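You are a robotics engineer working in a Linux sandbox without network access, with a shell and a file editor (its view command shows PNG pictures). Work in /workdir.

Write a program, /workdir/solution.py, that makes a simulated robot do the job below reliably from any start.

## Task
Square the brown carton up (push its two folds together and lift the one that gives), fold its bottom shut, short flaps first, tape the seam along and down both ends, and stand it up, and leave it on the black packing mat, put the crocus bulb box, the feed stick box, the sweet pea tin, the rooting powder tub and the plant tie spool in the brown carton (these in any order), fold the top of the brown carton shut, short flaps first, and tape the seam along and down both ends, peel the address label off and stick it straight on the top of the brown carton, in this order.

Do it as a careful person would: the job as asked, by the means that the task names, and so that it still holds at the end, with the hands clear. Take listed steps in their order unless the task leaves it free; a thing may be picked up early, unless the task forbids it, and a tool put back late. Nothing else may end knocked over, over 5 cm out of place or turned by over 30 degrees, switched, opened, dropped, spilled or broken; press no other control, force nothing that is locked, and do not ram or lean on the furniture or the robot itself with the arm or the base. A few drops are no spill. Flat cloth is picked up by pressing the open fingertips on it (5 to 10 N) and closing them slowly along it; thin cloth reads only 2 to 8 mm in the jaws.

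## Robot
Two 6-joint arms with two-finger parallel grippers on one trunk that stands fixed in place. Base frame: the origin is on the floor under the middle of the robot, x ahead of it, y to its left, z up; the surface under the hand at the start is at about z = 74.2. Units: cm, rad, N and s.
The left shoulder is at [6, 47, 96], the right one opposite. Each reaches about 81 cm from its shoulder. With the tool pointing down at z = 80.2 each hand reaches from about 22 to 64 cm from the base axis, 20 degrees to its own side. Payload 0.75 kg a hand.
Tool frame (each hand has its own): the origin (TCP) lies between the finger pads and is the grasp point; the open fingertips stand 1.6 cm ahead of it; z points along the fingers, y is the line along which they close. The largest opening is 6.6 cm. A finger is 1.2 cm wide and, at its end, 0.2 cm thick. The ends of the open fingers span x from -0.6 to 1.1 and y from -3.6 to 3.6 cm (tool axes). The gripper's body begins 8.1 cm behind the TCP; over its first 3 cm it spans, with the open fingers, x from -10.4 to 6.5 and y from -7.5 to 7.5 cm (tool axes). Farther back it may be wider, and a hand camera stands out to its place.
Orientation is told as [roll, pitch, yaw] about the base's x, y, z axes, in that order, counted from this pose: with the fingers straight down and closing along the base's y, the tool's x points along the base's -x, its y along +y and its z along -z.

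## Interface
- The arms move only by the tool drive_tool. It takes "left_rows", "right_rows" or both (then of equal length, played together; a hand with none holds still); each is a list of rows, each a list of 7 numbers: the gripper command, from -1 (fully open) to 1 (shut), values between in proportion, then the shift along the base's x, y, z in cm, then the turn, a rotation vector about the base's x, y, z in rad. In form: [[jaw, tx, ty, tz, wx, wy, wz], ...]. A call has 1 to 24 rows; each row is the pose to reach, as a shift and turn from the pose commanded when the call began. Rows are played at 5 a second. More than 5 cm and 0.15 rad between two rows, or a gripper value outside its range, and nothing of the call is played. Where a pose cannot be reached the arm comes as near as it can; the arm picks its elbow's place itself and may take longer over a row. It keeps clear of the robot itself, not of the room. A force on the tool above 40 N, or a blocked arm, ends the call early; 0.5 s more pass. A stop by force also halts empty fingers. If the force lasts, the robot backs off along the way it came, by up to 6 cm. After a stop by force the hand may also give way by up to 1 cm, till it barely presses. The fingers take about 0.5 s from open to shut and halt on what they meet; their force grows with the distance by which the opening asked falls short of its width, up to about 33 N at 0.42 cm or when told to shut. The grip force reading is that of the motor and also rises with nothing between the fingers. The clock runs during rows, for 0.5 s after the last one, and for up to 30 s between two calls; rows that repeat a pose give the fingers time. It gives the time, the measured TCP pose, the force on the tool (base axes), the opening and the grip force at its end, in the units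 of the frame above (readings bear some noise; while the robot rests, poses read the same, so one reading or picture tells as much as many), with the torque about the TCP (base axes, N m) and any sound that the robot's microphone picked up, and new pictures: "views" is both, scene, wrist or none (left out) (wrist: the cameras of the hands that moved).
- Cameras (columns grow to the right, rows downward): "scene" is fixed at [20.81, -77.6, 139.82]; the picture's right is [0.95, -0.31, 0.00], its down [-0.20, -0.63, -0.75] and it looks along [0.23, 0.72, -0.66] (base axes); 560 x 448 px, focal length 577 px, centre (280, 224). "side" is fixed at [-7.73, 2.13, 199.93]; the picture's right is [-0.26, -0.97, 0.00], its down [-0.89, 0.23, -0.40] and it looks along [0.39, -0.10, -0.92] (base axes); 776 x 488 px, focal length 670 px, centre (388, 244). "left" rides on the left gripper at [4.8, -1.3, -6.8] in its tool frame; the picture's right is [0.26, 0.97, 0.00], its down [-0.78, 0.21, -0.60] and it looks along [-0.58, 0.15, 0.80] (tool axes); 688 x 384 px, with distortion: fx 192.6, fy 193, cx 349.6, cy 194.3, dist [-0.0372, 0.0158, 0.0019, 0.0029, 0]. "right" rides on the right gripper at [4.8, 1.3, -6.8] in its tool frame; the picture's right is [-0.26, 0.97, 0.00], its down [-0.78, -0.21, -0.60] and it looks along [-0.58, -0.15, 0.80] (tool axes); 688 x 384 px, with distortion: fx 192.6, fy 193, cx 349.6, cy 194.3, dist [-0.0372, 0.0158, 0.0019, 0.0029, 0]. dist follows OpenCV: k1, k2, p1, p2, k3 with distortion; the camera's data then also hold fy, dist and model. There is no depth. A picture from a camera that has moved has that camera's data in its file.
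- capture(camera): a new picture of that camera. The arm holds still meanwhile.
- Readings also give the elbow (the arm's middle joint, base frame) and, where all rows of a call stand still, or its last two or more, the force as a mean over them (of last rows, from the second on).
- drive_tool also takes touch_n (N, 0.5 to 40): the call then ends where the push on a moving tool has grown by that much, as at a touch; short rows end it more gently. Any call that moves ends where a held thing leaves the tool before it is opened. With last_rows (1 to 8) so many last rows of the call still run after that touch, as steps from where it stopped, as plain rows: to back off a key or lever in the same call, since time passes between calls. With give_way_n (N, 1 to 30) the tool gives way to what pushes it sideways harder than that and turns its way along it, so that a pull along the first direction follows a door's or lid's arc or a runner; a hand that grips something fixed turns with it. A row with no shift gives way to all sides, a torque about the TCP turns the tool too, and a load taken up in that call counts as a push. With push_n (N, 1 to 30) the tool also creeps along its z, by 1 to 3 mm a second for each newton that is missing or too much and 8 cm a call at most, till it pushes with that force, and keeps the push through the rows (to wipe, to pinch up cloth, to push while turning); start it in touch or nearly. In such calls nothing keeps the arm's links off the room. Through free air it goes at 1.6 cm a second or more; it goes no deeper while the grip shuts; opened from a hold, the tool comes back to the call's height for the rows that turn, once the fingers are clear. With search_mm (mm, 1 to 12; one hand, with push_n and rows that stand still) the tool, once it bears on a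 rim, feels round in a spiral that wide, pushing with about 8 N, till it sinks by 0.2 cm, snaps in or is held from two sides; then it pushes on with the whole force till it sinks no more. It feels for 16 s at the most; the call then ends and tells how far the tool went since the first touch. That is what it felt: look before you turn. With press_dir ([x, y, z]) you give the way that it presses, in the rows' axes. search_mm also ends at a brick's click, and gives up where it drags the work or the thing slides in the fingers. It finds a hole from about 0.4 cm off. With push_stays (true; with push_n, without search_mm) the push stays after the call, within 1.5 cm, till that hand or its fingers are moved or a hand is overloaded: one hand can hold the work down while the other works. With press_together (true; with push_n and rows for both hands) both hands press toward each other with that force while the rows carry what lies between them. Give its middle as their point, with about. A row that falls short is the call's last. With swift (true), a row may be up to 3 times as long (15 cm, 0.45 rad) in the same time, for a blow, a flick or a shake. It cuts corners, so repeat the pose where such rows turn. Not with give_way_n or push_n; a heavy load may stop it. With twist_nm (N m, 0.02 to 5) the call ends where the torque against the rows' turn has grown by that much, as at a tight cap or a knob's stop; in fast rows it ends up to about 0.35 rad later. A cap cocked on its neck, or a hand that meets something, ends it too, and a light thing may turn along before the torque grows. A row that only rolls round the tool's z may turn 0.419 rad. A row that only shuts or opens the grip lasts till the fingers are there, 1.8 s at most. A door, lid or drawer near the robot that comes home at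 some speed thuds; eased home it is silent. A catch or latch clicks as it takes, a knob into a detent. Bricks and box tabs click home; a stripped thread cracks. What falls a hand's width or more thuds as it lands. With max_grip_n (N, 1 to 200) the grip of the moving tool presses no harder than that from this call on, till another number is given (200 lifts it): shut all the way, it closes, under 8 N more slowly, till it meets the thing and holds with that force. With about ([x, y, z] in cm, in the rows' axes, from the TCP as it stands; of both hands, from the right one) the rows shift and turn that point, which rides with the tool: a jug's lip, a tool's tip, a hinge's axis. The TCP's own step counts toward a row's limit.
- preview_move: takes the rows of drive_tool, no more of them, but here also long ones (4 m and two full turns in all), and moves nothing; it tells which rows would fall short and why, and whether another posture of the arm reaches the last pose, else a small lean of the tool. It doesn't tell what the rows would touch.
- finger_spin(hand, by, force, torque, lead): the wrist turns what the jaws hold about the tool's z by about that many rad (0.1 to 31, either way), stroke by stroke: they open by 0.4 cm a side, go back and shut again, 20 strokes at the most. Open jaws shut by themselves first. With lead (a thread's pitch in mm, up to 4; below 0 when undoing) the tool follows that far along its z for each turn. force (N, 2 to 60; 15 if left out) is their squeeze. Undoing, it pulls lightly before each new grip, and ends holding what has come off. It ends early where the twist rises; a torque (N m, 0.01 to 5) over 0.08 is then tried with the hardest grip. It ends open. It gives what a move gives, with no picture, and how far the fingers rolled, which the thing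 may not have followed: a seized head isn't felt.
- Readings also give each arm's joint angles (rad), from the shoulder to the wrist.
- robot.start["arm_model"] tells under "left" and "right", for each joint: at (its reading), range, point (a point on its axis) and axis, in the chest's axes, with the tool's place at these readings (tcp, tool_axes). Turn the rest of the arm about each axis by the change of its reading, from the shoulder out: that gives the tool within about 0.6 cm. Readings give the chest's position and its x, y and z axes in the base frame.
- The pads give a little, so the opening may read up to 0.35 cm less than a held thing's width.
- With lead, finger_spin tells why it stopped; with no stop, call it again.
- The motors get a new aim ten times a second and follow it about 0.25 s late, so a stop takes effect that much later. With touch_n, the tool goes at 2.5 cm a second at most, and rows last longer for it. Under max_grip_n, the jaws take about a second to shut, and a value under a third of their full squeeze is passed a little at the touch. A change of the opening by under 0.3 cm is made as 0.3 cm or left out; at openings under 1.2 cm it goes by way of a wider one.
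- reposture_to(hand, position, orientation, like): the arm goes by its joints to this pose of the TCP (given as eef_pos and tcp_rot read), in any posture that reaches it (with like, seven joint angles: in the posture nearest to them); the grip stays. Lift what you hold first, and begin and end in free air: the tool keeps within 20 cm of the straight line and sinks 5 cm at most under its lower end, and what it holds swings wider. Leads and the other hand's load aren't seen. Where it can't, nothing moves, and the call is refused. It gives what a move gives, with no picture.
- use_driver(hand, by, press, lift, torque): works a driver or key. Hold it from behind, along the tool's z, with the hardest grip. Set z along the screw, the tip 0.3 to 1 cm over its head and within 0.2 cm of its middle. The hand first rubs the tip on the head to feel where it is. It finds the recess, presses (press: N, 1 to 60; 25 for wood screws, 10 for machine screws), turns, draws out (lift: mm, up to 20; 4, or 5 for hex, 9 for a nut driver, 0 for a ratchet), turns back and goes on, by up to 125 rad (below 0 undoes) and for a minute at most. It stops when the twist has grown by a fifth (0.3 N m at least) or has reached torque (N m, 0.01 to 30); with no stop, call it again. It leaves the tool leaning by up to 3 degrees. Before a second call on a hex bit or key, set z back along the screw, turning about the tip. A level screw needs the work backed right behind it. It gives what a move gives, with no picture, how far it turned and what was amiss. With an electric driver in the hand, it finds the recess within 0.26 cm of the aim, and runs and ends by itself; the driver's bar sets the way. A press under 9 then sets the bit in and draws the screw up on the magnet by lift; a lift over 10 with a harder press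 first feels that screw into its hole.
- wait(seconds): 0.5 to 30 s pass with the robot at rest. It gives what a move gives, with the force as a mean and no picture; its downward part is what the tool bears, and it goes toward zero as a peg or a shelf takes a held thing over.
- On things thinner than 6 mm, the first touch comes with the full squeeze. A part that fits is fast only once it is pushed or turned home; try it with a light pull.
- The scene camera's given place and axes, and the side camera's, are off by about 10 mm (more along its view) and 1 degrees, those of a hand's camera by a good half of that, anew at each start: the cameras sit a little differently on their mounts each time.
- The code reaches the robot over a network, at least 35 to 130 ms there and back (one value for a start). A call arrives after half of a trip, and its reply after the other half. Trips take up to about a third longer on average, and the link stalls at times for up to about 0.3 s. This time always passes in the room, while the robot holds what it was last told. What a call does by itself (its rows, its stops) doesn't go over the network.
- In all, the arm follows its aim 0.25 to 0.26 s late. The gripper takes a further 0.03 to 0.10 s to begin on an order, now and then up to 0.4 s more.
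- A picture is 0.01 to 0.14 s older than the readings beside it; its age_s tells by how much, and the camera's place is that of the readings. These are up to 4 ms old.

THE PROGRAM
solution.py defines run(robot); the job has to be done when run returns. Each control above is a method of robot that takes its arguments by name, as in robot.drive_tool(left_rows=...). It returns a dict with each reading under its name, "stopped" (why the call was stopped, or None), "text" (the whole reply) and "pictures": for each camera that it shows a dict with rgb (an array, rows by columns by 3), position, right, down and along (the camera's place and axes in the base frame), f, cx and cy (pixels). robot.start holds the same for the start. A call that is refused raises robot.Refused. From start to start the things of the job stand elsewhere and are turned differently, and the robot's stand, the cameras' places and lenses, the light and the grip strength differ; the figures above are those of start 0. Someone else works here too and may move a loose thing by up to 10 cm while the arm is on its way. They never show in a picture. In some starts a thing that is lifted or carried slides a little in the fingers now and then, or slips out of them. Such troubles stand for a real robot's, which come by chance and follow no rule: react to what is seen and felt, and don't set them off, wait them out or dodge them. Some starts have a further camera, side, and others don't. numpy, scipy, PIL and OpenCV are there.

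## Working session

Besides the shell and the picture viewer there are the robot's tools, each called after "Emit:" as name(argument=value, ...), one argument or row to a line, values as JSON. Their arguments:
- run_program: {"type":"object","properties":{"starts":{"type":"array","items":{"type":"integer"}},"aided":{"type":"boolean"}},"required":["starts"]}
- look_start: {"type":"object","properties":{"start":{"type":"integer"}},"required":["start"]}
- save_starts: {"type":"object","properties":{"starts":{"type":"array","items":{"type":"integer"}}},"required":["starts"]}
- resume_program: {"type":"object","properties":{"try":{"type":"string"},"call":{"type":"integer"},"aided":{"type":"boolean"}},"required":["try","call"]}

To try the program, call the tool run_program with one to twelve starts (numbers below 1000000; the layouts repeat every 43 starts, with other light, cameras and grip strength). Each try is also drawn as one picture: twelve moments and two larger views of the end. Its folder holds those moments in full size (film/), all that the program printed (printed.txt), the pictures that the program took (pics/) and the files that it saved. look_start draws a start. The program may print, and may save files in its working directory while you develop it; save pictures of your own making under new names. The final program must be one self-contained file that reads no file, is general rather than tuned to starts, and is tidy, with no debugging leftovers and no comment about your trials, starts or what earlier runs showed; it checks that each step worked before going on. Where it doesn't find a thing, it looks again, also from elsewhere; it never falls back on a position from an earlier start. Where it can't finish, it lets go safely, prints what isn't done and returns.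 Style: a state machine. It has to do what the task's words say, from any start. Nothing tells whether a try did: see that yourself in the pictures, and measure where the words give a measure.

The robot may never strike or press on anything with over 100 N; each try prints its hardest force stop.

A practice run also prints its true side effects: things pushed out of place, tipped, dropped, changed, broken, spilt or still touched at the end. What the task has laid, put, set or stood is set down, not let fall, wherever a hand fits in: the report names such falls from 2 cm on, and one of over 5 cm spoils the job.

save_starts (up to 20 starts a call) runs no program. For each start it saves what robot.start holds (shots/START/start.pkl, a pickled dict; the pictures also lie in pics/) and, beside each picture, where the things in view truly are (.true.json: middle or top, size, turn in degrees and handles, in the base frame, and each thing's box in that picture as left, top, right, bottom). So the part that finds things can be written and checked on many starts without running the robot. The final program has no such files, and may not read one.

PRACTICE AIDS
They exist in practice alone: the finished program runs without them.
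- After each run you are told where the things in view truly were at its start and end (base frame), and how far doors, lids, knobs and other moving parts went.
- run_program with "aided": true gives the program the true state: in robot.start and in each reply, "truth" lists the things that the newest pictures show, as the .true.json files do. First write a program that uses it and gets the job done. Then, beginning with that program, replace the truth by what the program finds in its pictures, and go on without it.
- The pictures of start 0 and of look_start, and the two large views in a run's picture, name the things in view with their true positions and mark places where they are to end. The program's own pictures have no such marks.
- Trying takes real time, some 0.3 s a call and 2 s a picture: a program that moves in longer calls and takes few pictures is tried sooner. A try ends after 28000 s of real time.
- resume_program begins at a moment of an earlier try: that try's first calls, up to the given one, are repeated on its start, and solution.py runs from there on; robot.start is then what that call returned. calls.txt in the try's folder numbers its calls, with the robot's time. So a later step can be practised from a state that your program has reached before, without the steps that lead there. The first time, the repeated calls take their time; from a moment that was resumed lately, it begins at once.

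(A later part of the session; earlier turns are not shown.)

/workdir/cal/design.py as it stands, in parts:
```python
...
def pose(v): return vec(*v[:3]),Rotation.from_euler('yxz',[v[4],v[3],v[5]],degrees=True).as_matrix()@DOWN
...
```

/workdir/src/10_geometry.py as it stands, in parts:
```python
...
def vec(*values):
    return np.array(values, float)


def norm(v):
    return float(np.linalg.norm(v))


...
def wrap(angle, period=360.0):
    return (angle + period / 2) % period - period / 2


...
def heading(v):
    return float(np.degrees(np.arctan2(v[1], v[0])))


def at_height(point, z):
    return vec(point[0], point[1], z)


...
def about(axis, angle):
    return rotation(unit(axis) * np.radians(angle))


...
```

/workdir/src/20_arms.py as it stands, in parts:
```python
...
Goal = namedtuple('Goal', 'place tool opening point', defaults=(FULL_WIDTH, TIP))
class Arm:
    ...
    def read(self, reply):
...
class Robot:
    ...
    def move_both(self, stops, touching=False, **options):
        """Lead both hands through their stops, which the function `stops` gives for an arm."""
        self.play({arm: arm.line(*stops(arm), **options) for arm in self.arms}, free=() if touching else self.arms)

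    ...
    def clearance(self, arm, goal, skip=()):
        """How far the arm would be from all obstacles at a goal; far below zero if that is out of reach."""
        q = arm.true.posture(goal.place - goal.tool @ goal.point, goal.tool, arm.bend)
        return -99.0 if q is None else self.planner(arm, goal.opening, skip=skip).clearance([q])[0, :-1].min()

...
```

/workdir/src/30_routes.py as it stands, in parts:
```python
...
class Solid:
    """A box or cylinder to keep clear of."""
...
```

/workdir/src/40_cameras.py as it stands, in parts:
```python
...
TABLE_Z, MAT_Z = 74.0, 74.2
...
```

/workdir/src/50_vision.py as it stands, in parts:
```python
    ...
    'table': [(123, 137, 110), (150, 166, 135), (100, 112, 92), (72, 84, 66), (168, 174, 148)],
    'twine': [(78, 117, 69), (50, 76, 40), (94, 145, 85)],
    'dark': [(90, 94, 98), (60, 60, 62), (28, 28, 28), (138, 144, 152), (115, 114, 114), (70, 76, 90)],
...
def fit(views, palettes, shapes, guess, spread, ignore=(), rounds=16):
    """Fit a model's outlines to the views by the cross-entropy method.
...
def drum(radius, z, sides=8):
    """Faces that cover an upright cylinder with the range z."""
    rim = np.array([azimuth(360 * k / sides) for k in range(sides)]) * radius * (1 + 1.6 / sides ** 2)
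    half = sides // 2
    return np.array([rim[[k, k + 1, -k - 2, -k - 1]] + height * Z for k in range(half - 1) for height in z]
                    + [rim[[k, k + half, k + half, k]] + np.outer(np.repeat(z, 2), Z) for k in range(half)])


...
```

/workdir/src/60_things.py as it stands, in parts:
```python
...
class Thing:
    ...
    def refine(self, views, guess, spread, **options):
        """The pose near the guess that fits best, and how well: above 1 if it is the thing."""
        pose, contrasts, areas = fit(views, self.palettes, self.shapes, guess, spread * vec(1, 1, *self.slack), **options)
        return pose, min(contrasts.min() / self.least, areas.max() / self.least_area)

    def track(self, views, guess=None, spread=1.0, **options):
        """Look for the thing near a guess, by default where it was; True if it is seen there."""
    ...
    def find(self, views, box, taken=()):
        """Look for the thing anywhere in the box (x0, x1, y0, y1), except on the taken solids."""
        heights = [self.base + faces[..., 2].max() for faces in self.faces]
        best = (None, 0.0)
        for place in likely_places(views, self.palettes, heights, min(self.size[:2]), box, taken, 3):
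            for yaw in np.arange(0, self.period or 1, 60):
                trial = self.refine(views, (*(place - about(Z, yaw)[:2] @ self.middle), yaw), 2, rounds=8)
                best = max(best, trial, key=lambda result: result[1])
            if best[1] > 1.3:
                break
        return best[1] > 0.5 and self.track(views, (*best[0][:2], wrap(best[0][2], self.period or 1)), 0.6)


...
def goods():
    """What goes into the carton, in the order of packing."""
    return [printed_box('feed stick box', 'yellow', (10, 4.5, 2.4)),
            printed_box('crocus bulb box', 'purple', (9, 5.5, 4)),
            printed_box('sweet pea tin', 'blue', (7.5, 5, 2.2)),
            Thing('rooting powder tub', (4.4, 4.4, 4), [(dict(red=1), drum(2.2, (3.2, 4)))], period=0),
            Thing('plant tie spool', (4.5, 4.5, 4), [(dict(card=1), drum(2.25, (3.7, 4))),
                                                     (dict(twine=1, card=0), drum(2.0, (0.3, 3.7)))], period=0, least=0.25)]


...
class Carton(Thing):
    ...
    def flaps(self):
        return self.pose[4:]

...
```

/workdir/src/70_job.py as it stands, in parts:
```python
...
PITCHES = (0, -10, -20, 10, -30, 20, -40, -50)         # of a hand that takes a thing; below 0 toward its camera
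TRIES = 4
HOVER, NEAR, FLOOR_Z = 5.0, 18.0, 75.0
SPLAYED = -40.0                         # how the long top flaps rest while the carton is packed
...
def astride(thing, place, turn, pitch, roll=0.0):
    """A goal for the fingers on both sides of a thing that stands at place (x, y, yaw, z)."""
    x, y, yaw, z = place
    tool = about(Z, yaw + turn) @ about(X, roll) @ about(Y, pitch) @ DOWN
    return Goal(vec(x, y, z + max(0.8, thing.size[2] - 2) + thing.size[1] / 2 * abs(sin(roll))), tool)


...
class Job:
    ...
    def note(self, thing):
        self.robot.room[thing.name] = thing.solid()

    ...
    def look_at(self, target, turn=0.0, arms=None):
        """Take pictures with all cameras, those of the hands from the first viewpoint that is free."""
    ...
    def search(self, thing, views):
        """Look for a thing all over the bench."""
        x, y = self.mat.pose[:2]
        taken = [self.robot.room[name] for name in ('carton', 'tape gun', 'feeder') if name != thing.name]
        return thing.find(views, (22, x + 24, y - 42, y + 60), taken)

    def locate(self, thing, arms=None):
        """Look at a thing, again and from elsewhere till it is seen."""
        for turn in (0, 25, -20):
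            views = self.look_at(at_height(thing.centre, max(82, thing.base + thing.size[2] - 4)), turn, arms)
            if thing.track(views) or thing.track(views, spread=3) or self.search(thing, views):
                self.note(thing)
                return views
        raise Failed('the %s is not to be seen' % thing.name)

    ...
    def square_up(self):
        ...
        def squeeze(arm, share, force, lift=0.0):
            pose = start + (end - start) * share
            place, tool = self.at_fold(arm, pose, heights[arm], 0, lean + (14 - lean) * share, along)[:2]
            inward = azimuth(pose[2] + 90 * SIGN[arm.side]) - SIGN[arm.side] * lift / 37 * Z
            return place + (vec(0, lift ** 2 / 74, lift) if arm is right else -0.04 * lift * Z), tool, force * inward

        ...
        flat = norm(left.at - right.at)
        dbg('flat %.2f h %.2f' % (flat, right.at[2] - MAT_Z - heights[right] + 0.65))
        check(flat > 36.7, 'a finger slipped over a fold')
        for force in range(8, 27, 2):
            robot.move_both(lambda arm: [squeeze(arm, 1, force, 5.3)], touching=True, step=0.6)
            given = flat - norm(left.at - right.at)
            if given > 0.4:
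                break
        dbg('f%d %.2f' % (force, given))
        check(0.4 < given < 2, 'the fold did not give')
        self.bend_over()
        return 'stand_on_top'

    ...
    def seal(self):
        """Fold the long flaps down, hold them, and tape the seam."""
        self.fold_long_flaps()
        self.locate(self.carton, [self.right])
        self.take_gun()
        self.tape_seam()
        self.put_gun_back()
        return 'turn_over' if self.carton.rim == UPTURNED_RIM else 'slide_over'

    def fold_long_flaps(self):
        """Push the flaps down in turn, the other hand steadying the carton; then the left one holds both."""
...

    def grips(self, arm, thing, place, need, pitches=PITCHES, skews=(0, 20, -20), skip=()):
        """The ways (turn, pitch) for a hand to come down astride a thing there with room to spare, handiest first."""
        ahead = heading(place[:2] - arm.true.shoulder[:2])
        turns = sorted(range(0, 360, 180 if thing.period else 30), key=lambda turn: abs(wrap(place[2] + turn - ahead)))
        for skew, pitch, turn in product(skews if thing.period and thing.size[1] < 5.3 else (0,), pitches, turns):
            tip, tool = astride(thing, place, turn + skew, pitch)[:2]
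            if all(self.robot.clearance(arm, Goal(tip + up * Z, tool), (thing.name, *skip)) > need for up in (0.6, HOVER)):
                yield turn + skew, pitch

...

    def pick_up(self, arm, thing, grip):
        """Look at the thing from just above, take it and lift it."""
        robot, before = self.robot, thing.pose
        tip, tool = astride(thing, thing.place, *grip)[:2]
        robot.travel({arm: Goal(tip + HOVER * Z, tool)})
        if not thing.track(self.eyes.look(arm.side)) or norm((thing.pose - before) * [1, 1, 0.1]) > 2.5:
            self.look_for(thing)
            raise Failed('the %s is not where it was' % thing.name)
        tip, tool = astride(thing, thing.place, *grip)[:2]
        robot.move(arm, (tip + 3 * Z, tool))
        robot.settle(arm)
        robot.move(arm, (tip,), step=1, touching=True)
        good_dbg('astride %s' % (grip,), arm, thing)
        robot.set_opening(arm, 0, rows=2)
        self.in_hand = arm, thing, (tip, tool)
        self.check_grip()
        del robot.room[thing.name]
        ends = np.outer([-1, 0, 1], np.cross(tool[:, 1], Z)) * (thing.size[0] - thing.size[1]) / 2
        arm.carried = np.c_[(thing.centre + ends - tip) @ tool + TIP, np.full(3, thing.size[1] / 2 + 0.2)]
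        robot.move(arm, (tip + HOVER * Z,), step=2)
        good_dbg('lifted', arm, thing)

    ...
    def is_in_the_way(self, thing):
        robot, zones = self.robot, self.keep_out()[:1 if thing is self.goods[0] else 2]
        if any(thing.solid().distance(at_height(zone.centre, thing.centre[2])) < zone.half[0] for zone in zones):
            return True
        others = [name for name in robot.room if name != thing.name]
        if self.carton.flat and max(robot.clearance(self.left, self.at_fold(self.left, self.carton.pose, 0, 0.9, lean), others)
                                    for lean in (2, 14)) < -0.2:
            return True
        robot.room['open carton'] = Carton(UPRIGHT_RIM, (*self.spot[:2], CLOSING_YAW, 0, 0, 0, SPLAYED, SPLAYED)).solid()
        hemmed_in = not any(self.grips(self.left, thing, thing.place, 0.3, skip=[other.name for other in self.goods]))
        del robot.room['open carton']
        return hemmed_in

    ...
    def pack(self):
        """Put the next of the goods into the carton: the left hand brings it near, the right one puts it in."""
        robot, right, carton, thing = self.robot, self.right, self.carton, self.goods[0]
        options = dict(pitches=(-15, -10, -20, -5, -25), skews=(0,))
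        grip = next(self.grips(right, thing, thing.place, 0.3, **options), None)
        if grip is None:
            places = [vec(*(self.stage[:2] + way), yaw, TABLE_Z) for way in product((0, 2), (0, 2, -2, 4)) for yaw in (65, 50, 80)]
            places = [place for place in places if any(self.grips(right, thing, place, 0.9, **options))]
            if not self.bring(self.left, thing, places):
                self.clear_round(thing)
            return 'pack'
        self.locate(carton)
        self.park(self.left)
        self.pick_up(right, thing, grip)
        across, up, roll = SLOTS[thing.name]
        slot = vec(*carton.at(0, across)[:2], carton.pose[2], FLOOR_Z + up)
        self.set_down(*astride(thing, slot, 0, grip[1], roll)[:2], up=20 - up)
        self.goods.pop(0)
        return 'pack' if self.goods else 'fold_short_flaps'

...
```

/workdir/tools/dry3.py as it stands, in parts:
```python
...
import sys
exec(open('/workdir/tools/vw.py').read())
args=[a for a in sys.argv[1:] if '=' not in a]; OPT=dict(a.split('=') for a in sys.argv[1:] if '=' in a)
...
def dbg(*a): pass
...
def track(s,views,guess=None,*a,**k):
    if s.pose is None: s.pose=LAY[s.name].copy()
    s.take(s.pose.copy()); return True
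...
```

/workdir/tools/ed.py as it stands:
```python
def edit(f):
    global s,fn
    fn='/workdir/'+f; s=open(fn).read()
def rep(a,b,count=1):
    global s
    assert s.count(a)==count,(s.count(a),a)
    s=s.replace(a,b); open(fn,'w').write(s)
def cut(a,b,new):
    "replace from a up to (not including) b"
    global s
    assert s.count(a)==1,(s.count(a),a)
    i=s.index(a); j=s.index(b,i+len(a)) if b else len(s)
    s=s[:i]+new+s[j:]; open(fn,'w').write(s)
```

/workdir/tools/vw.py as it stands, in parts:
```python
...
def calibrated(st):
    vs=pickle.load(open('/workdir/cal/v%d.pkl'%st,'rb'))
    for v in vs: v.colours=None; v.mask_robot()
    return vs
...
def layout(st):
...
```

```bash
cd /workdir; for s in 6 2; do grep -E "astride|lifted|set |see (feed|sweet|croc|root|plant)" runs/103_start$s/log.txt | head -24| cut -c1-120; echo; done; grep -A14 "square_up" runs/103_start13/log.txt | cut -c1-170 | head -16; for s in 6 19; do grep -E "touch|flat| f[0-9]" runs/103_start$s/log.txt | cut -c1-120; done
```

```text
#30 see crocus bulb box [ 27.   14.5 -59.4] q2.1 moved 0.1 ([27.1, 14.5, 76.0], 120.0, 0)
#34 astride (0, 0) l [0.1 0.1 0. ] w6.60 rel[ 0.  -0.2 -0. ] z76.0 yaw120 tilt0
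#36 lifted l [ 0.1  0.2 -0.1] w5.31 rel[ 0.1 -0.1  0. ] z80.9 yaw121 tilt0
#41 set l [-0.1  0.1  0.1] w5.31 rel[ 0.2 -0.1  0. ] z76.2 yaw135 tilt1
#47 see plant tie spool [47.6  1.2  0. ] q1.2 moved 0.2 ([47.7, 1.2, 76.2], 81.0, 4)
#49 astride (300, -10) l [-0.1 -0.  -0.1] w6.51 rel[ 0.2 -0.   0.3] z76.2 yaw81 tilt4
#51 lifted l [-0.1  0.  -0.7] w4.38 rel[ 0.1 -0.2  0.4] z80.7 yaw81 tilt4
#56 set l [ 0.1 -0.   0.2] w4.38 rel[ 0.1 -0.2  0.4] z76.7 yaw136 tilt5
#62 see sweet pea tin [53.  10.2 75.8] q2.0 moved 1.0 ([52.8, 9.1, 75.1], 77.0, 0)
#66 astride (-20, -50) r [0.2 0.1 0.3] w6.60 rel[-0.5 -1.1  0. ] z75.1 yaw76 tilt0
#68 lifted r [-0.3 -0.3 -1.8] w4.95 rel[-0.3 -1.1 -0. ] z78.0 yaw60 tilt2
#73 set r [0.1 0.  0.2] w4.95 rel[ 0.1 -1.2 -0.1] z76.3 yaw94 tilt2
#79 see sweet pea tin [ 35.8 -11.4  93.7] q2.0 moved 1.3 ([35.8, -11.2, 76.3], 94.0, 2)
#83 astride (180, -20) l [ 0.3 -0.1  1. ] w6.57 rel[-0.3  0.3 -0.8] z76.3 yaw94 tilt2
#85 lifted l [ 0.2  0.2 -0. ] w4.89 rel[-0.   0.3 -0.7] z80.4 yaw93 tilt1
#90 set l [ 0.1 -0.1  0.6] w4.89 rel[-0.2  0.1 -0.4] z75.1 yaw150 tilt0

#30 see sweet pea tin [47.1  9.3 21.1] q1.7 moved 0.1 ([46.3, 9.3, 75.1], 21.0, 0)
#33 astride (0, 0) l [-0.1  0.1 -0.2] w6.60 rel[-0.6 -0.   0.5] z75.1 yaw21 tilt0
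#35 lifted l [-0.  -0.  -0.6] w4.89 rel[-0.7  0.1  0.6] z79.8 yaw21 tilt0
#40 set l [ 0.2 -0.1  0.4] w4.89 rel[-0.7 -0.1  0.5] z75.8 yaw-39 tilt1
#46 see crocus bulb box [36.  14.4  7.3] q2.2 moved 7.4 ([35.2, 14.4, 76.0], -174.0, 0)
#56 see crocus bulb box [36.  14.4  6.6] q2.9 moved 0.0 ([35.2, 14.4, 76.0], -174.0, 0)
#63 see crocus bulb box [35.9 14.4  6.5] q2.0 moved 0.0 ([35.2, 14.4, 76.0], -174.0, 0)
#65 astride (0, 0) l [-0.   0.  -0.1] w6.60 rel[-0.7 -0.   0.1] z76.0 yaw-174 tilt0
#67 lifted l [-0.  -0.1 -0.4] w5.31 rel[-0.8  0.   0.2] z80.8 yaw-173 tilt0
#72 set l [ 0.2 -0.1  0.4] w5.31 rel[-0.7  0.   0.1] z76.6 yaw150 tilt1
#78 see rooting powder tub [61.9 -2.4  0. ] q1.4 moved 0.1 ([61.1, -2.6, 76.0], 120.0, 0)
#80 astride (30, -40) r [ 0.1  0.2 -0. ] w6.60 rel[-0.8 -0.3  0. ] z76.0 yaw120 tilt0
#82 lifted r [-0.1 -0.  -1.5] w4.14 rel[-0.9 -0.3  0.1] z79.6 yaw119 tilt1
#87 set r [-0.1 -0.   0. ] w4.14 rel[-0.8 -0.1 -0. ] z77.4 yaw120 tilt1
#93 see rooting powder tub [36.  -6.4 90. ] q1.8 moved 0.3 ([35.4, -6.5, 77.2], 120.0, 2)
#97 astride (210, -10) l [0.1 0.1 0.2] w6.51 rel[-0.7 -0.3 -0.3] z77.2 yaw120 tilt2
#99 lifted l [ 0.   0.2 -0.7] w4.17 rel[-0.6 -0.2 -0.1] z81.5 yaw120 tilt1
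#104 set l [-0.1  0.1  0.2] w4.17 rel[-0.4 -0.2 -0.2] z76.1 yaw161 tilt2
#110 see plant tie spool [ 63.1 -15.2   0. ] q1.9 moved 0.1 ([62.3, -15.4, 76.0], -76.0, 0)
#114 astride (30, -20) r [-0.1 -0.1 -0.2] w6.60 rel[-0.6 -0.1  0.2] z76.0 yaw-76 tilt0
#116 lifted r [-0.2 -0.1 -1.2] w4.35 rel[-0.6 -0.2  0.2] z80.0 yaw-76 tilt1
#121 set r [-0.  -0.1  0.1] w4.35 rel[-0.6 -0.   0.2] z77.7 yaw-46 tilt0
#127 see plant tie spool [36.3 -6.2 90. ] q0.2 moved 0.1 ([35.6, -6.2, 77.2], -46.0, 2)
#153 see plant tie spool [36.6 -6.5 90. ] q0.2 moved 0.3 ([35.6, -6.2, 77.2], -46.0, 2)

== #27 t25 r92 square_up
#31 see carton [ 42.3 -12.   15.4] q1.7 moved 0.2 _[40.4 -4.4 74.4] y-74 t0 bw178 lw2
#41 touch 37.30 l[0.3 0.2 0.1] F[-5 11  4] w5.3 r[0.3 0.1 0.2] F[ 2 -6 -4] w6.6 _[40.5 -4.7 74.4] y-74 t0 bw178 lw2
#42 flat 37.09 h 0.70 l[ 0.  -0.2  0.2] F[ 3  4 -1] w5.3 r[ 0.3 -0.1  0.1] F[ -3 -12   1] w6.6 _[41.2  5.5 74.7] y-90 t1 bw178 lw2
#52 f26 -0.09 l[ 0.1 -0.1  0.4] F[-5 29  3] w5.3 r[ 0.3 -0.  -0.1] F[  4 -23   1] w6.6 _[41.2  5.6 76.2] y-90 t7 bw178 lw2
square_up: the fold did not give
  #56 heard thud
#60 see carton [38.5 -1.  -2. ] q1.7 moved 11.6 _[39.   6.9 74.4] y-92 t0 bw178 lw2
#69 touch 37.17 l[0.4 0.4 0.1] F[-6 12  5] w5.3 r[0.2 0.3 0.4] F[-6 -9  3] w6.6 _[38.6  6.8 74.4] y-91 t0 bw178 lw2 rw2
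#70 flat 37.09 h 1.04 l[0.3 0.  0.2] F[-4 10  4] w5.3 r[0.3 0.  0.4] F[ -6 -13   2] w6.6 _[40.8  5.6 74.4] y-89 t0 bw178 lw2 rw2
#74 f14 0.49 l[ 0.5 -0.2  0.4] F[-3 15  6] w5.3 r[-0.   0.4 -0.1] F[  2 -11  -2] w6.6 _[40.8  5.4 74.4] y-90 t0 bw159 lw20 rw20
#75 70 l[ 0.5  0.6 -0. ] F[-5  9  4] w5.3 r[ 0.4 -0.3 -0. ] F[ 1 -2 -1] w6.6 _[41.3 -3.1 74.6] y-90 t1 bw111 lw68 rw68
#76 92 l[0.1 0.2 0.1] F[0 0 1] w5.3 r[0.3 0.2 1.5] F[ 1 -1 15] w6.6 _[41.1 -3.4 74.9] y-89 t3 bw84 lw95 rw95
#78 132 l[-0.  0. -0.] F[ 6 -2 -4] w5.3 r[-0.   0.3  0.6] F[-6 -8  2] w6.6 _[40.9 -3.7 74.4] y-89 t0 bw45 lw135 rw135
#84 see carton [40.5 -5.5  0.9 90.1] q1.5 moved 2.0 bw89 lw90 rw90
end #84 t138 real 186
#106 touch 37.29 l[0.4 0.1 0.2] F[2 4 2] w5.3 r[ 0.4 -0.1  0.2] F[-3 -8 -3] w6.6 _[ 38.5 -14.8  74.4] y-90 t0 bw178 lw2 
#107 flat 37.26 h 0.82 l[ 0.4 -0.   0.3] F[ 5  2 -1] w5.3 r[ 0.3 -0.2  0.2] F[  6 -10  -2] w6.6 _[ 36.9 -14.9  74.4] y-9
#111 f14 0.72 l[ 0.3 -0.4  0.5] F[-2 17  2] w5.3 r[0.2 0.3 0.3] F[ -1 -12  -1] w6.6 _[ 36.8 -15.2  74.4] y-90 t0 bw156 l
#91 touch 37.33 l[0.5 0.3 0.1] F[-5 15  6] w5.3 r[0.2 0.1 0. ] F[-4 -6 -2] w6.6 _[ 38.3 -14.4  74.4] y-89 t0 bw178 lw2 r
#92 flat 37.29 h 0.87 l[ 0.4 -0.   0.2] F[ 7 -1  0] w5.3 r[ 0.2 -0.2  0.2] F[ -3 -11   2] w6.6 _[ 38.7 -14.2  74.5] y-89
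#100 f22 0.70 l[ 0.5 -0.2  0.5] F[-6 28  4] w5.3 r[0.1 0.4 0.2] F[  0 -20   3] w6.6 _[ 38.7 -14.4  74.4] y-89 t0 bw156 l
```

```bash
cd /workdir; python3 - <<'E'
import cv2,numpy as np,glob
r='/workdir/runs/'
f=[sorted(glob.glob(r+'103_start%d/fit*plant*'%s))[k] for s in (2,27) for k in (0,1)]; print(f)
cv2.imwrite('/workdir/tmp/v.png',np.hstack([cv2.imread(x)[:,:380] for x in f]))
E
```

```text
['/workdir/runs/103_start2/fit110_plant.png', '/workdir/runs/103_start2/fit127_plant.png', '/workdir/runs/103_start27/fit047_plant.png', '/workdir/runs/103_start27/fit064_plant.png']
```

View /workdir/tmp/v.png

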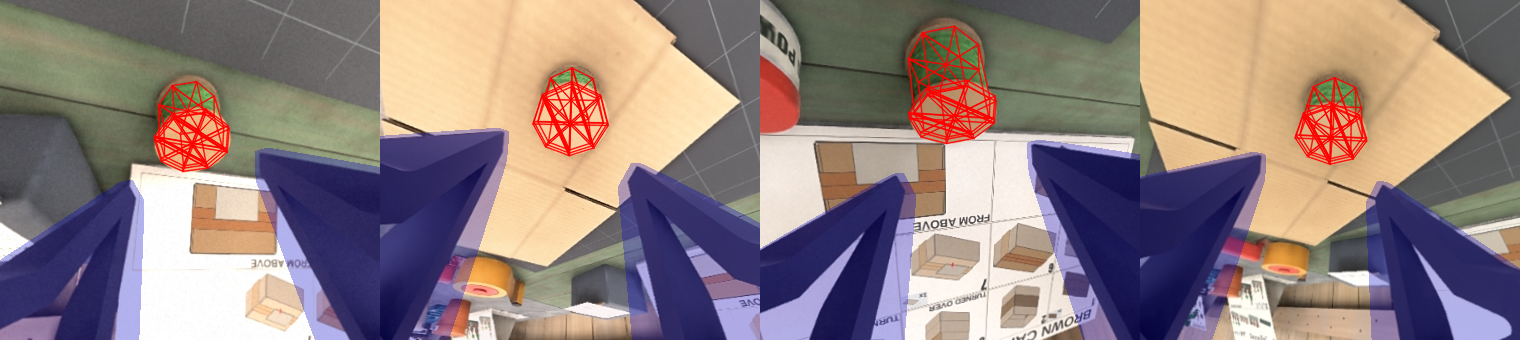

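```bash
cd /workdir; cat > tmp/e.py <<'E'
exec(open('/workdir/tools/ed.py').read())
edit('src/50_vision.py')
rep("(94, 145, 85)],","(94, 145, 85), (130, 195, 115)],")
edit('src/60_things.py')
rep("""        return pose, min(contrasts.min() / self.least, areas.max() / self.least_area)
""","""        marks = contrasts / self.least
        return pose, min(marks[-1] if self.base > MAT_Z else marks.min(), areas.max() / self.least_area)
""")
rep('''        """The pose near the guess that fits best, and how well: above 1 if it is the thing."""
''','''        """The pose near the guess that fits best, and how well: above 1 if it is the thing.

        On the carton only the last part counts, which has the thing's own colour.
        """
''')
rep("(dict(twine=1, card=0), drum(2.0, (0.3, 3.7)))], period=0, least=0.25)]","(dict(twine=1), drum(2.0, (0.3, 3.7)))], period=0, least=(0.25, 0.06))]")
rep('''        heights = [self.base''','''        if self.faces[0] is None:
            guesses = [self.pose + np.pad(way, (0, len(self.pose) - 2)) for way in product((-7, 0, 7), repeat=2)]
            best = max((self.refine(views, guess, 2, rounds=8) for guess in guesses), key=lambda result: result[1])
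            return self.track(views, best[0])
        heights = [self.base''')
edit('src/70_job.py')
rep("""        for turn in (0, 25, -20):
            views = self.look_at(at_height(thing.centre, max(82, thing.base + thing.size[2] - 4)), turn, arms)
            if thing.track(views) or thing.track(views, spread=3) or self.search(thing, views):
                self.note(thing)
                return views
""","""        for turn in (0, 25, -20, 10):
            before = thing.centre
            views = self.look_at(at_height(before, max(82, thing.base + thing.size[2] - 4)), turn, arms)
            if thing.track(views) or thing.track(views, spread=3) or self.search(thing, views):
                self.note(thing)
                if norm(thing.centre - before) < 5:
                    return
""")
rep("""        dbg('f%d %.2f' % (force, given))
""","""        dbg('f%d %.2f' % (force, given))
        if given < 0.4:
            robot.move_both(lambda arm: [squeeze(arm, 1, 10), squeeze(arm, 1, 0)], touching=True, step=1)
""")
rep('''        self.fold_long_flaps()
        self.locate(self.carton, [self.right])
''','''        if self.attempt:
            self.carton.flaps[2:] = 20
            self.locate(self.carton)
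            self.carton.flaps[2:] = np.clip(self.carton.flaps_seen[2:] - 15, SPLAYED, 20)
        self.fold_long_flaps()
        self.locate(self.carton, [self.right])
''')
cut("    def grips(self","    def pick_up(",'''    def grips(self, arm, thing, place, need, pitches=PITCHES, slants=SLANTS[:1], skip=()):
        """The ways (turn, pitch, roll) for a hand to come down astride a thing there with room to spare, handiest first."""
        ahead = heading(place[:2] - arm.true.shoulder[:2])
        turns = sorted(range(0, 360, 180 if thing.period else 30), key=lambda turn: abs(wrap(place[2] + turn - ahead)))
        for (skew, roll), pitch, turn in product(slants if thing.period and thing.size[1] < 5.3 else SLANTS[:1], pitches, turns):
            tip, tool = astride(thing, place, turn + skew, pitch, roll)[:2]
            if all(self.robot.clearance(arm, Goal(tip + up * Z, tool), (thing.name, *skip)) > need for up in (0.6, HOVER)):
                yield turn + skew, pitch, roll

    def plan(self, arm, thing, places):
        """A grip on the thing, and the first of the places where it can be set down with that grip; or None."""
        for need in (0.9, 0.2):
            tried = set()
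            for grip in self.grips(arm, thing, thing.place, need, slants=SLANTS):
                for place in () if grip[1] in tried else places:
                    for release in self.grips(arm, thing, place, need, grip[1:2]):
                        return grip, place, release
                tried.add(grip[1])

''')
rep("TRIES = 4\n","SLANTS = [(0, 0), *product((20, -20), (0, 12, -12))]    # its skew and roll, to which a narrow box yields\nTRIES = 4\n")
rep("self.grips(self.left, thing, thing.place, 0.3, skip=","self.grips(self.left, thing, thing.place, 0.3, slants=SLANTS[:1] + SLANTS[1::3], skip=")
rep("        options = dict(pitches=(-15, -10, -20, -5, -25), skews=(0,))\n","        pitches = (-15, -10, -20, -5, -25)\n")
rep("**options), None)","pitches), None)")
rep("0.9, **options))]","0.9, pitches))]")
rep("SLANTS = [(0, 0), *product((20, -20), (0, 12, -12))] ","SLANTS = [(0, 0)] + [(skew, roll) for roll in (0, 12, -12) for skew in (20, -20)] ")
rep("SLANTS[:1] + SLANTS[1::3]","SLANTS[:3]")
E
python3 tmp/e.py; python3 tools/dry3.py 31 8 goods=1 moves=1;  cat > tmp/q.py <<'E'
exec(open('/workdir/tools/vw.py').read())
for f in sorted(glob.glob('cal/v*.pkl')):
    st=int(f[5:-4]); L=layout(st); vs=calibrated(st); vs=[v for v in vs if v.name!='side']; vs=vs[:4]+vs[8:10]+vs[12:14]+vs[16:]; o=[]
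    g=goods()[4]; x,y=L['mat'][:2]
    p,c,a=fit(vs,g.palettes,g.shapes,L[g.name]+[0.5,-0.5,4],vec(1,1,0)); d=p-L[g.name]
    taken=[Solid((*L['carton'][:2],74.5),(25,37,1.3),about(Z,L['carton'][2])),Solid((50,y-32,75),(50,22,6))]
    print(st,d[:2],c,g.find(vs,(22,x+24,y-42,y+60),taken),g.pose[:2]-L[g.name][:2])
E
python3 tmp/q.py
```

```text
31 l:stic[-30, 12] r:powd[-50, 0] l:powd[0, 0] l:stic[-30, 0] r:stic[-20, 0] l:bulb[0, 0] r:bulb[-20, 0] l:pea[0, 0] r:pea[-20, 0] l:powd[0, 0] r:powd[-20, 0] l:tie[-10, 0] r:tie[-20, 0] put_label_on[r:feeder -1.8, arms -0.9, r:label -1.6] press_label[l:label -0.2] t593 n267 p73
8 l:bulb[0, 0] l:stic[0, 0] r:stic[-20, 0] l:bulb[0, 0] r:bulb[-20, 0] l:pea[-30, 12] r:pea[-20, 0] l:powd[-10, 0] r:powd[-20, 0] l:tie[-10, 0] r:tie[-20, 0] put_label_on[r:feeder -1.8, arms -0.9, r:label -1.6] press_label[l:label -0.2] t550 n242 p71
21 [-0.59  0.1 ] [0.79 0.36] True [-0.56  0.11]
22 [0.25 0.23] [0.77 0.42] True [0.23 0.22]
3 [ 0.15 -0.46] [0.82 0.4 ] True [ 0.16 -0.47]
31 [-0.39  0.35] [0.79 0.36] True [-0.42  0.33]
37 [0.17 0.06] [0.82 0.41] True [0.17 0.05]
39 [0.58 0.32] [0.82 0.47] True [0.59 0.3 ]
```

```bash
cd /workdir; sed -i 's/least=(0.25, 0.06)/least=(0.25, 0.08)/' src/60_things.py; ./mk QUIET=0 FLAPS=
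```

```text
(no output)
```

Emit:
run_program(
  starts=[0,2,6,8,13,22,27,30,31,37],
  aided=true,
)

```text
start 0: the program ran to its end; ended at 154 s after 112 calls; force stops 0; side effects: none; picture: runs/104_start0/film.png
truly, at the start (base frame, cm): brown carton middle [38.5, -14.5, 74.4], turned -90.0 degrees; black packing mat top [38.5, -22.0, 74.2], turned 90.0 degrees; crocus bulb box middle [30.7, 15.2, 76.0], turned -66.0 degrees; brown carton inside top [34.0, -14.5, 82.0], turned -90.0 degrees; feed stick box middle [43.2, 7.0, 75.2], turned 80.0 degrees; sweet pea tin middle [52.8, 13.8, 75.1], turned -177.0 degrees; rooting powder tub middle [55.6, 5.7, 76.0], turned -179.0 degrees; plant tie spool middle [54.8, -19.5, 76.2], turned -24.0 degrees; address label middle [61.5, -32.0, 81.5], turned -90.0 degrees; hanging planter middle [57.0, 26.0, 121.1], turned 90.0 degrees; brown carton back wall middle [38.5, -29.5, 75.3], turned to 178.0 degrees (shut 90.0, open 0.0); brown carton back bottom flap middle [29.6, -29.5, 75.3], turned to 0.0 degrees (shut 90.0, open 0.0); brown carton left wall middle [38.5, -11.0, 75.0], turned to 2.0 degrees (shut 90.0, open 0.0); brown carton front bottom flap middle [29.6, -14.5, 74.4], turned to 0.0 degrees (shut 90.0, open 0.0); brown carton left bottom flap middle [30.0, -11.0, 75.0], turned to 0.0 degrees (shut 90.0, open 0.0); brown carton right wall middle [38.5, -33.0, 74.6], turned to 2.0 degrees (shut 90.0, open 0.0)
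truly, at the end (base frame, cm): brown carton middle [38.5, -14.5, 74.4], turned -90.0 degrees; black packing mat top [38.5, -22.0, 74.2], turned 90.0 degrees; crocus bulb box middle [29.9, 23.7, 76.0], turned -44.0 degrees; brown carton inside top [34.0, -14.5, 82.0], turned -90.0 degrees; feed stick box middle [43.2, 7.0, 75.2], turned 80.0 degrees; sweet pea tin middle [52.8, 13.8, 75.1], turned -177.0 degrees; rooting powder tub middle [55.6, 5.7, 76.0], turned -179.0 degrees; plant tie spool middle [54.8, -19.5, 76.2], turned -24.0 degrees; address label middle [61.5, -32.0, 81.5], turned -90.0 degrees; hanging planter middle [57.0, 26.0, 121.1], turned 90.0 degrees; brown carton back bottom flap middle [29.6, -29.5, 75.3], turned to 0.0 degrees (shut 90.0, open 0.0); brown carton back wall middle [38.5, -29.5, 75.3], turned to 178.0 degrees (shut 90.0, open 0.0); brown carton front bottom flap middle [29.6, -14.5, 74.4], turned to 0.0 degrees (shut 90.0, open 0.0); brown carton left bottom flap middle [30.0, -11.0, 75.0], turned to 0.0 degrees (shut 90.0, open 0.0); brown carton left wall middle [38.5, -11.0, 75.0], turned to 2.0 degrees (shut 90.0, open 0.0); brown carton right bottom flap middle [30.0, -33.0, 74.6], turned to -0.0 degrees (shut 90.0, open 0.0)
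truly, parts that move: brown carton back wall turns from 90 (shut) to 0 (open) degrees: 178 at the start, 178 to 178 on the way, 178 at the end; brown carton back bottom flap turns from 90 (shut) to 0 (open) degrees: 0 at the start, 0 to 0 on the way, 0 at the end; brown carton left wall turns from 90 (shut) to 0 (open) degrees: 2 at the start, 2 to 2 on the way, 2 at the end; brown carton front bottom flap turns from 90 (shut) to 0 (open) degrees: 0 at the start, 0 to 0 on the way, 0 at the end; brown carton left bottom flap turns from 90 (shut) to 0 (open) degrees: 0 at the start, 0 to 0 on the way, 0 at the end; brown carton right wall turns from 90 (shut) to 0 (open) degrees: 2 at the start, 2 to 2 on the way, 2 at the end; brown carton right bottom flap turns from 90 (shut) to 0 (open) degrees: -0 at the start, -0 to -0 on the way, -0 at the end; brown carton front top flap turns from 90 (shut) to 0 (open) degrees: 0 at the start, 0 to 0 on the way, 0 at the end
06:41:26 make_room: the plant tie spool is not where it was
 make_room: the plant tie spool is not where it was
 make_room: the plant tie spool is not where it was
 make_room: the plant tie spool is not where it was
 Traceback Failed it did not work in 4 tries [('step', 1941)]
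 end #112 t154 real 240

start 2: the program ran to its end; ended at 312 s after 223 calls; force stops 0; side effects: none; picture: runs/104_start2/film.png
truly, at the start (base frame, cm): brown carton middle [36.2, -11.1, 74.4], turned -73.0 degrees; black packing mat top [43.5, -17.0, 74.2], turned 90.0 degrees; crocus bulb box middle [34.3, 7.1, 76.1], turned 172.0 degrees; brown carton inside top [32.0, -12.5, 82.0], turned -73.0 degrees; feed stick box middle [59.5, 22.8, 75.2], turned -48.0 degrees; sweet pea tin middle [46.3, 9.3, 75.1], turned 21.0 degrees; rooting powder tub middle [61.1, -2.6, 76.0], turned 120.0 degrees; plant tie spool middle [62.3, -15.4, 76.0], turned -76.0 degrees; address label middle [68.2, -29.1, 81.5], turned -79.0 degrees; brown carton back wall middle [40.7, -25.4, 75.3], turned to 178.0 degrees (shut 90.0, open 0.0); brown carton back bottom flap middle [32.2, -28.1, 75.3], turned to 0.0 degrees (shut 90.0, open 0.0); brown carton front bottom flap middle [27.8, -13.8, 74.4], turned to 0.0 degrees (shut 90.0, open 0.0); brown carton left wall middle [35.2, -7.8, 75.0], turned to 2.0 degrees (shut 90.0, open 0.0); brown carton back top flap middle [49.2, -22.8, 75.3], turned to 0.0 degrees (shut 90.0, open 0.0); brown carton left bottom flap middle [27.1, -10.3, 75.0], turned to 0.0 degrees (shut 90.0, open 0.0); brown carton front top flap middle [44.7, -8.5, 74.4], turned to 0.0 degrees (shut 90.0, open 0.0)
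truly, at the end (base frame, cm): brown carton middle [41.3, -8.6, 74.4], turned -90.0 degrees; black packing mat top [43.5, -17.0, 74.2], turned 90.0 degrees; crocus bulb box middle [40.8, 25.8, 76.0], turned 149.0 degrees; brown carton inside top [36.8, -8.6, 82.0], turned -90.0 degrees; feed stick box middle [59.5, 22.8, 75.2], turned -48.0 degrees; sweet pea tin middle [46.7, 13.7, 75.1], turned -42.0 degrees; rooting powder tub middle [50.0, 31.6, 76.0], turned 161.0 degrees; plant tie spool middle [34.8, 37.6, 76.0], turned -5.0 degrees; address label middle [68.2, -29.1, 81.5], turned -79.0 degrees; brown carton left wall middle [41.3, -5.1, 75.0], turned to 2.0 degrees (shut 90.0, open 0.0); brown carton back wall middle [41.2, -23.6, 75.3], turned to 178.0 degrees (shut 90.0, open 0.0); brown carton left bottom flap middle [32.8, -5.1, 75.0], turned to 0.0 degrees (shut 90.0, open 0.0); brown carton right bottom flap middle [32.7, -27.1, 74.6], turned to -0.0 degrees (shut 90.0, open 0.0); brown carton left top flap middle [49.8, -5.1, 75.0], turned to 0.0 degrees (shut 90.0, open 0.0); red tape gun middle [45.9, -46.3, 76.9], turned 13.0 degrees; brown carton back bottom flap middle [32.3, -23.6, 75.3], turned to 0.0 degrees (shut 90.0, open 0.0)
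truly, parts that move: brown carton back wall turns from 90 (shut) to 0 (open) degrees: 178 at the start, 177.9 to 178 on the way, 178 at the end; brown carton back bottom flap turns from 90 (shut) to 0 (open) degrees: 0 at the start, 0 to 0 on the way, 0 at the end; brown carton front bottom flap turns from 90 (shut) to 0 (open) degrees: 0 at the start, 0 to 0 on the way, 0 at the end; brown carton left wall turns from 90 (shut) to 0 (open) degrees: 2 at the start, 2 to 2.1 on the way, 2 at the end; brown carton back top flap turns from 90 (shut) to 0 (open) degrees: 0 at the start, 0 to 0 on the way, 0 at the end; brown carton left bottom flap turns from 90 (shut) to 0 (open) degrees: 0 at the start, 0 to 0 on the way, 0 at the end; brown carton front top flap turns from 90 (shut) to 0 (open) degrees: 0 at the start, 0 to 0.1 on the way, 0.1 at the end; brown carton left top flap turns from 90 (shut) to 0 (open) degrees: 0 at the start, 0 to 0 on the way, 0 at the end
06:42:10 square_up: the fold did not give
 square_up: a finger slipped over a fold
 square_up: the fold did not give
 square_up: a finger slipped over a fold
 Traceback Failed it did not work in 4 tries [('step', 1941)]
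 end #223 t312 real 347

start 6: the program ran to its end; ended at 1065 s after 608 calls; force stops 0; side effects: none; picture: runs/104_start6/film.png
truly, at the start (base frame, cm): brown carton middle [38.5, -14.5, 74.4], turned -90.0 degrees; black packing mat top [38.5, -22.0, 74.2], turned 90.0 degrees; crocus bulb box middle [27.1, 14.5, 76.0], turned 120.0 degrees; brown carton inside top [34.0, -14.5, 82.0], turned -90.0 degrees; feed stick box middle [40.0, 7.5, 75.2], turned -87.0 degrees; sweet pea tin middle [52.8, 9.1, 75.1], turned 77.0 degrees; rooting powder tub middle [57.0, 0.0, 76.0], turned -90.0 degrees; plant tie spool middle [47.7, 1.2, 76.2], turned 81.0 degrees; address label middle [61.5, -32.0, 81.5], turned -90.0 degrees; hanging planter middle [57.0, 26.0, 121.1], turned 90.0 degrees; brown carton left wall middle [38.5, -11.0, 75.0], turned to 2.0 degrees (shut 90.0, open 0.0); brown carton left bottom flap middle [30.0, -11.0, 75.0], turned to 0.0 degrees (shut 90.0, open 0.0); brown carton front bottom flap middle [29.6, -14.5, 74.4], turned to 0.0 degrees (shut 90.0, open 0.0); brown carton left top flap middle [47.0, -11.0, 75.0], turned to 0.0 degrees (shut 90.0, open 0.0); brown carton back bottom flap middle [29.6, -29.5, 75.3], turned to 0.0 degrees (shut 90.0, open 0.0); brown carton back wall middle [38.5, -29.5, 75.3], turned to 178.0 degrees (shut 90.0, open 0.0)
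truly, at the end (base frame, cm): brown carton middle [33.6, -11.1, 79.4], turned -176.0 degrees; black packing mat top [38.5, -22.0, 74.2], turned 90.0 degrees; brown carton inside top [33.1, -3.5, 75.0], turned -176.0 degrees; feed stick box middle [33.2, 0.0, 76.1], turned -176.0 degrees; sweet pea tin middle [32.6, -0.4, 78.4], turned 5.0 degrees; rooting powder tub middle [33.2, -6.2, 80.9], turned 125.0 degrees; plant tie spool middle [33.1, -0.3, 81.5], turned 25.0 degrees; address label middle [61.5, -32.0, 81.5], turned -90.0 degrees; brown carton front top flap middle [33.4, -8.1, 86.8], turned to 53.3 degrees (shut 90.0, open 0.0); brown carton back top flap middle [33.3, 1.2, 86.8], turned to 53.1 degrees (shut 90.0, open 0.0); brown carton left top flap middle [40.7, -2.8, 83.8], turned to 95.1 degrees (shut 90.0, open 0.0); brown carton right top flap middle [26.0, -4.1, 84.0], turned to 91.0 degrees (shut 90.0, open 0.0); brown carton back wall middle [33.1, 4.2, 79.4], turned to 87.9 degrees (shut 90.0, open 0.0); brown carton right wall middle [22.2, -4.2, 79.4], turned to 92.1 degrees (shut 90.0, open 0.0); brown carton left wall middle [44.5, -2.7, 79.4], turned to 92.1 degrees (shut 90.0, open 0.0); brown carton front bottom flap middle [33.3, -7.3, 74.4], turned to 90.0 degrees (shut 90.0, open 0.0)
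truly, parts that move: brown carton left wall turns from 90 (shut) to 0 (open) degrees: 2 at the start, 2 to 135 on the way, 92.1 at the end; brown carton left bottom flap turns from 90 (shut) to 0 (open) degrees: 0 at the start, 0 to 157.4 on the way, 89.7 at the end; brown carton front bottom flap turns from 90 (shut) to 0 (open) degrees: 0 at the start, 0 to 90.5 on the way, 90 at the end; brown carton left top flap turns from 90 (shut) to 0 (open) degrees: 0 at the start, -1 to 159.7 on the way, 95.1 at the end; brown carton back bottom flap turns from 90 (shut) to 0 (open) degrees: 0 at the start, -3.1 to 90.5 on the way, 90 at the end; brown carton back wall turns from 90 (shut) to 0 (open) degrees: 178 at the start, 45 to 178 on the way, 87.9 at the end; brown carton right bottom flap turns from 90 (shut) to 0 (open) degrees: -0 at the start, -0 to 161.1 on the way, 89.7 at the end; brown carton right wall turns from 90 (shut) to 0 (open) degrees: 2 at the start, 2 to 135 on the way, 92.1 at the end
06:41:27 square_up: the fold did not give
 square_up: the fold did not give
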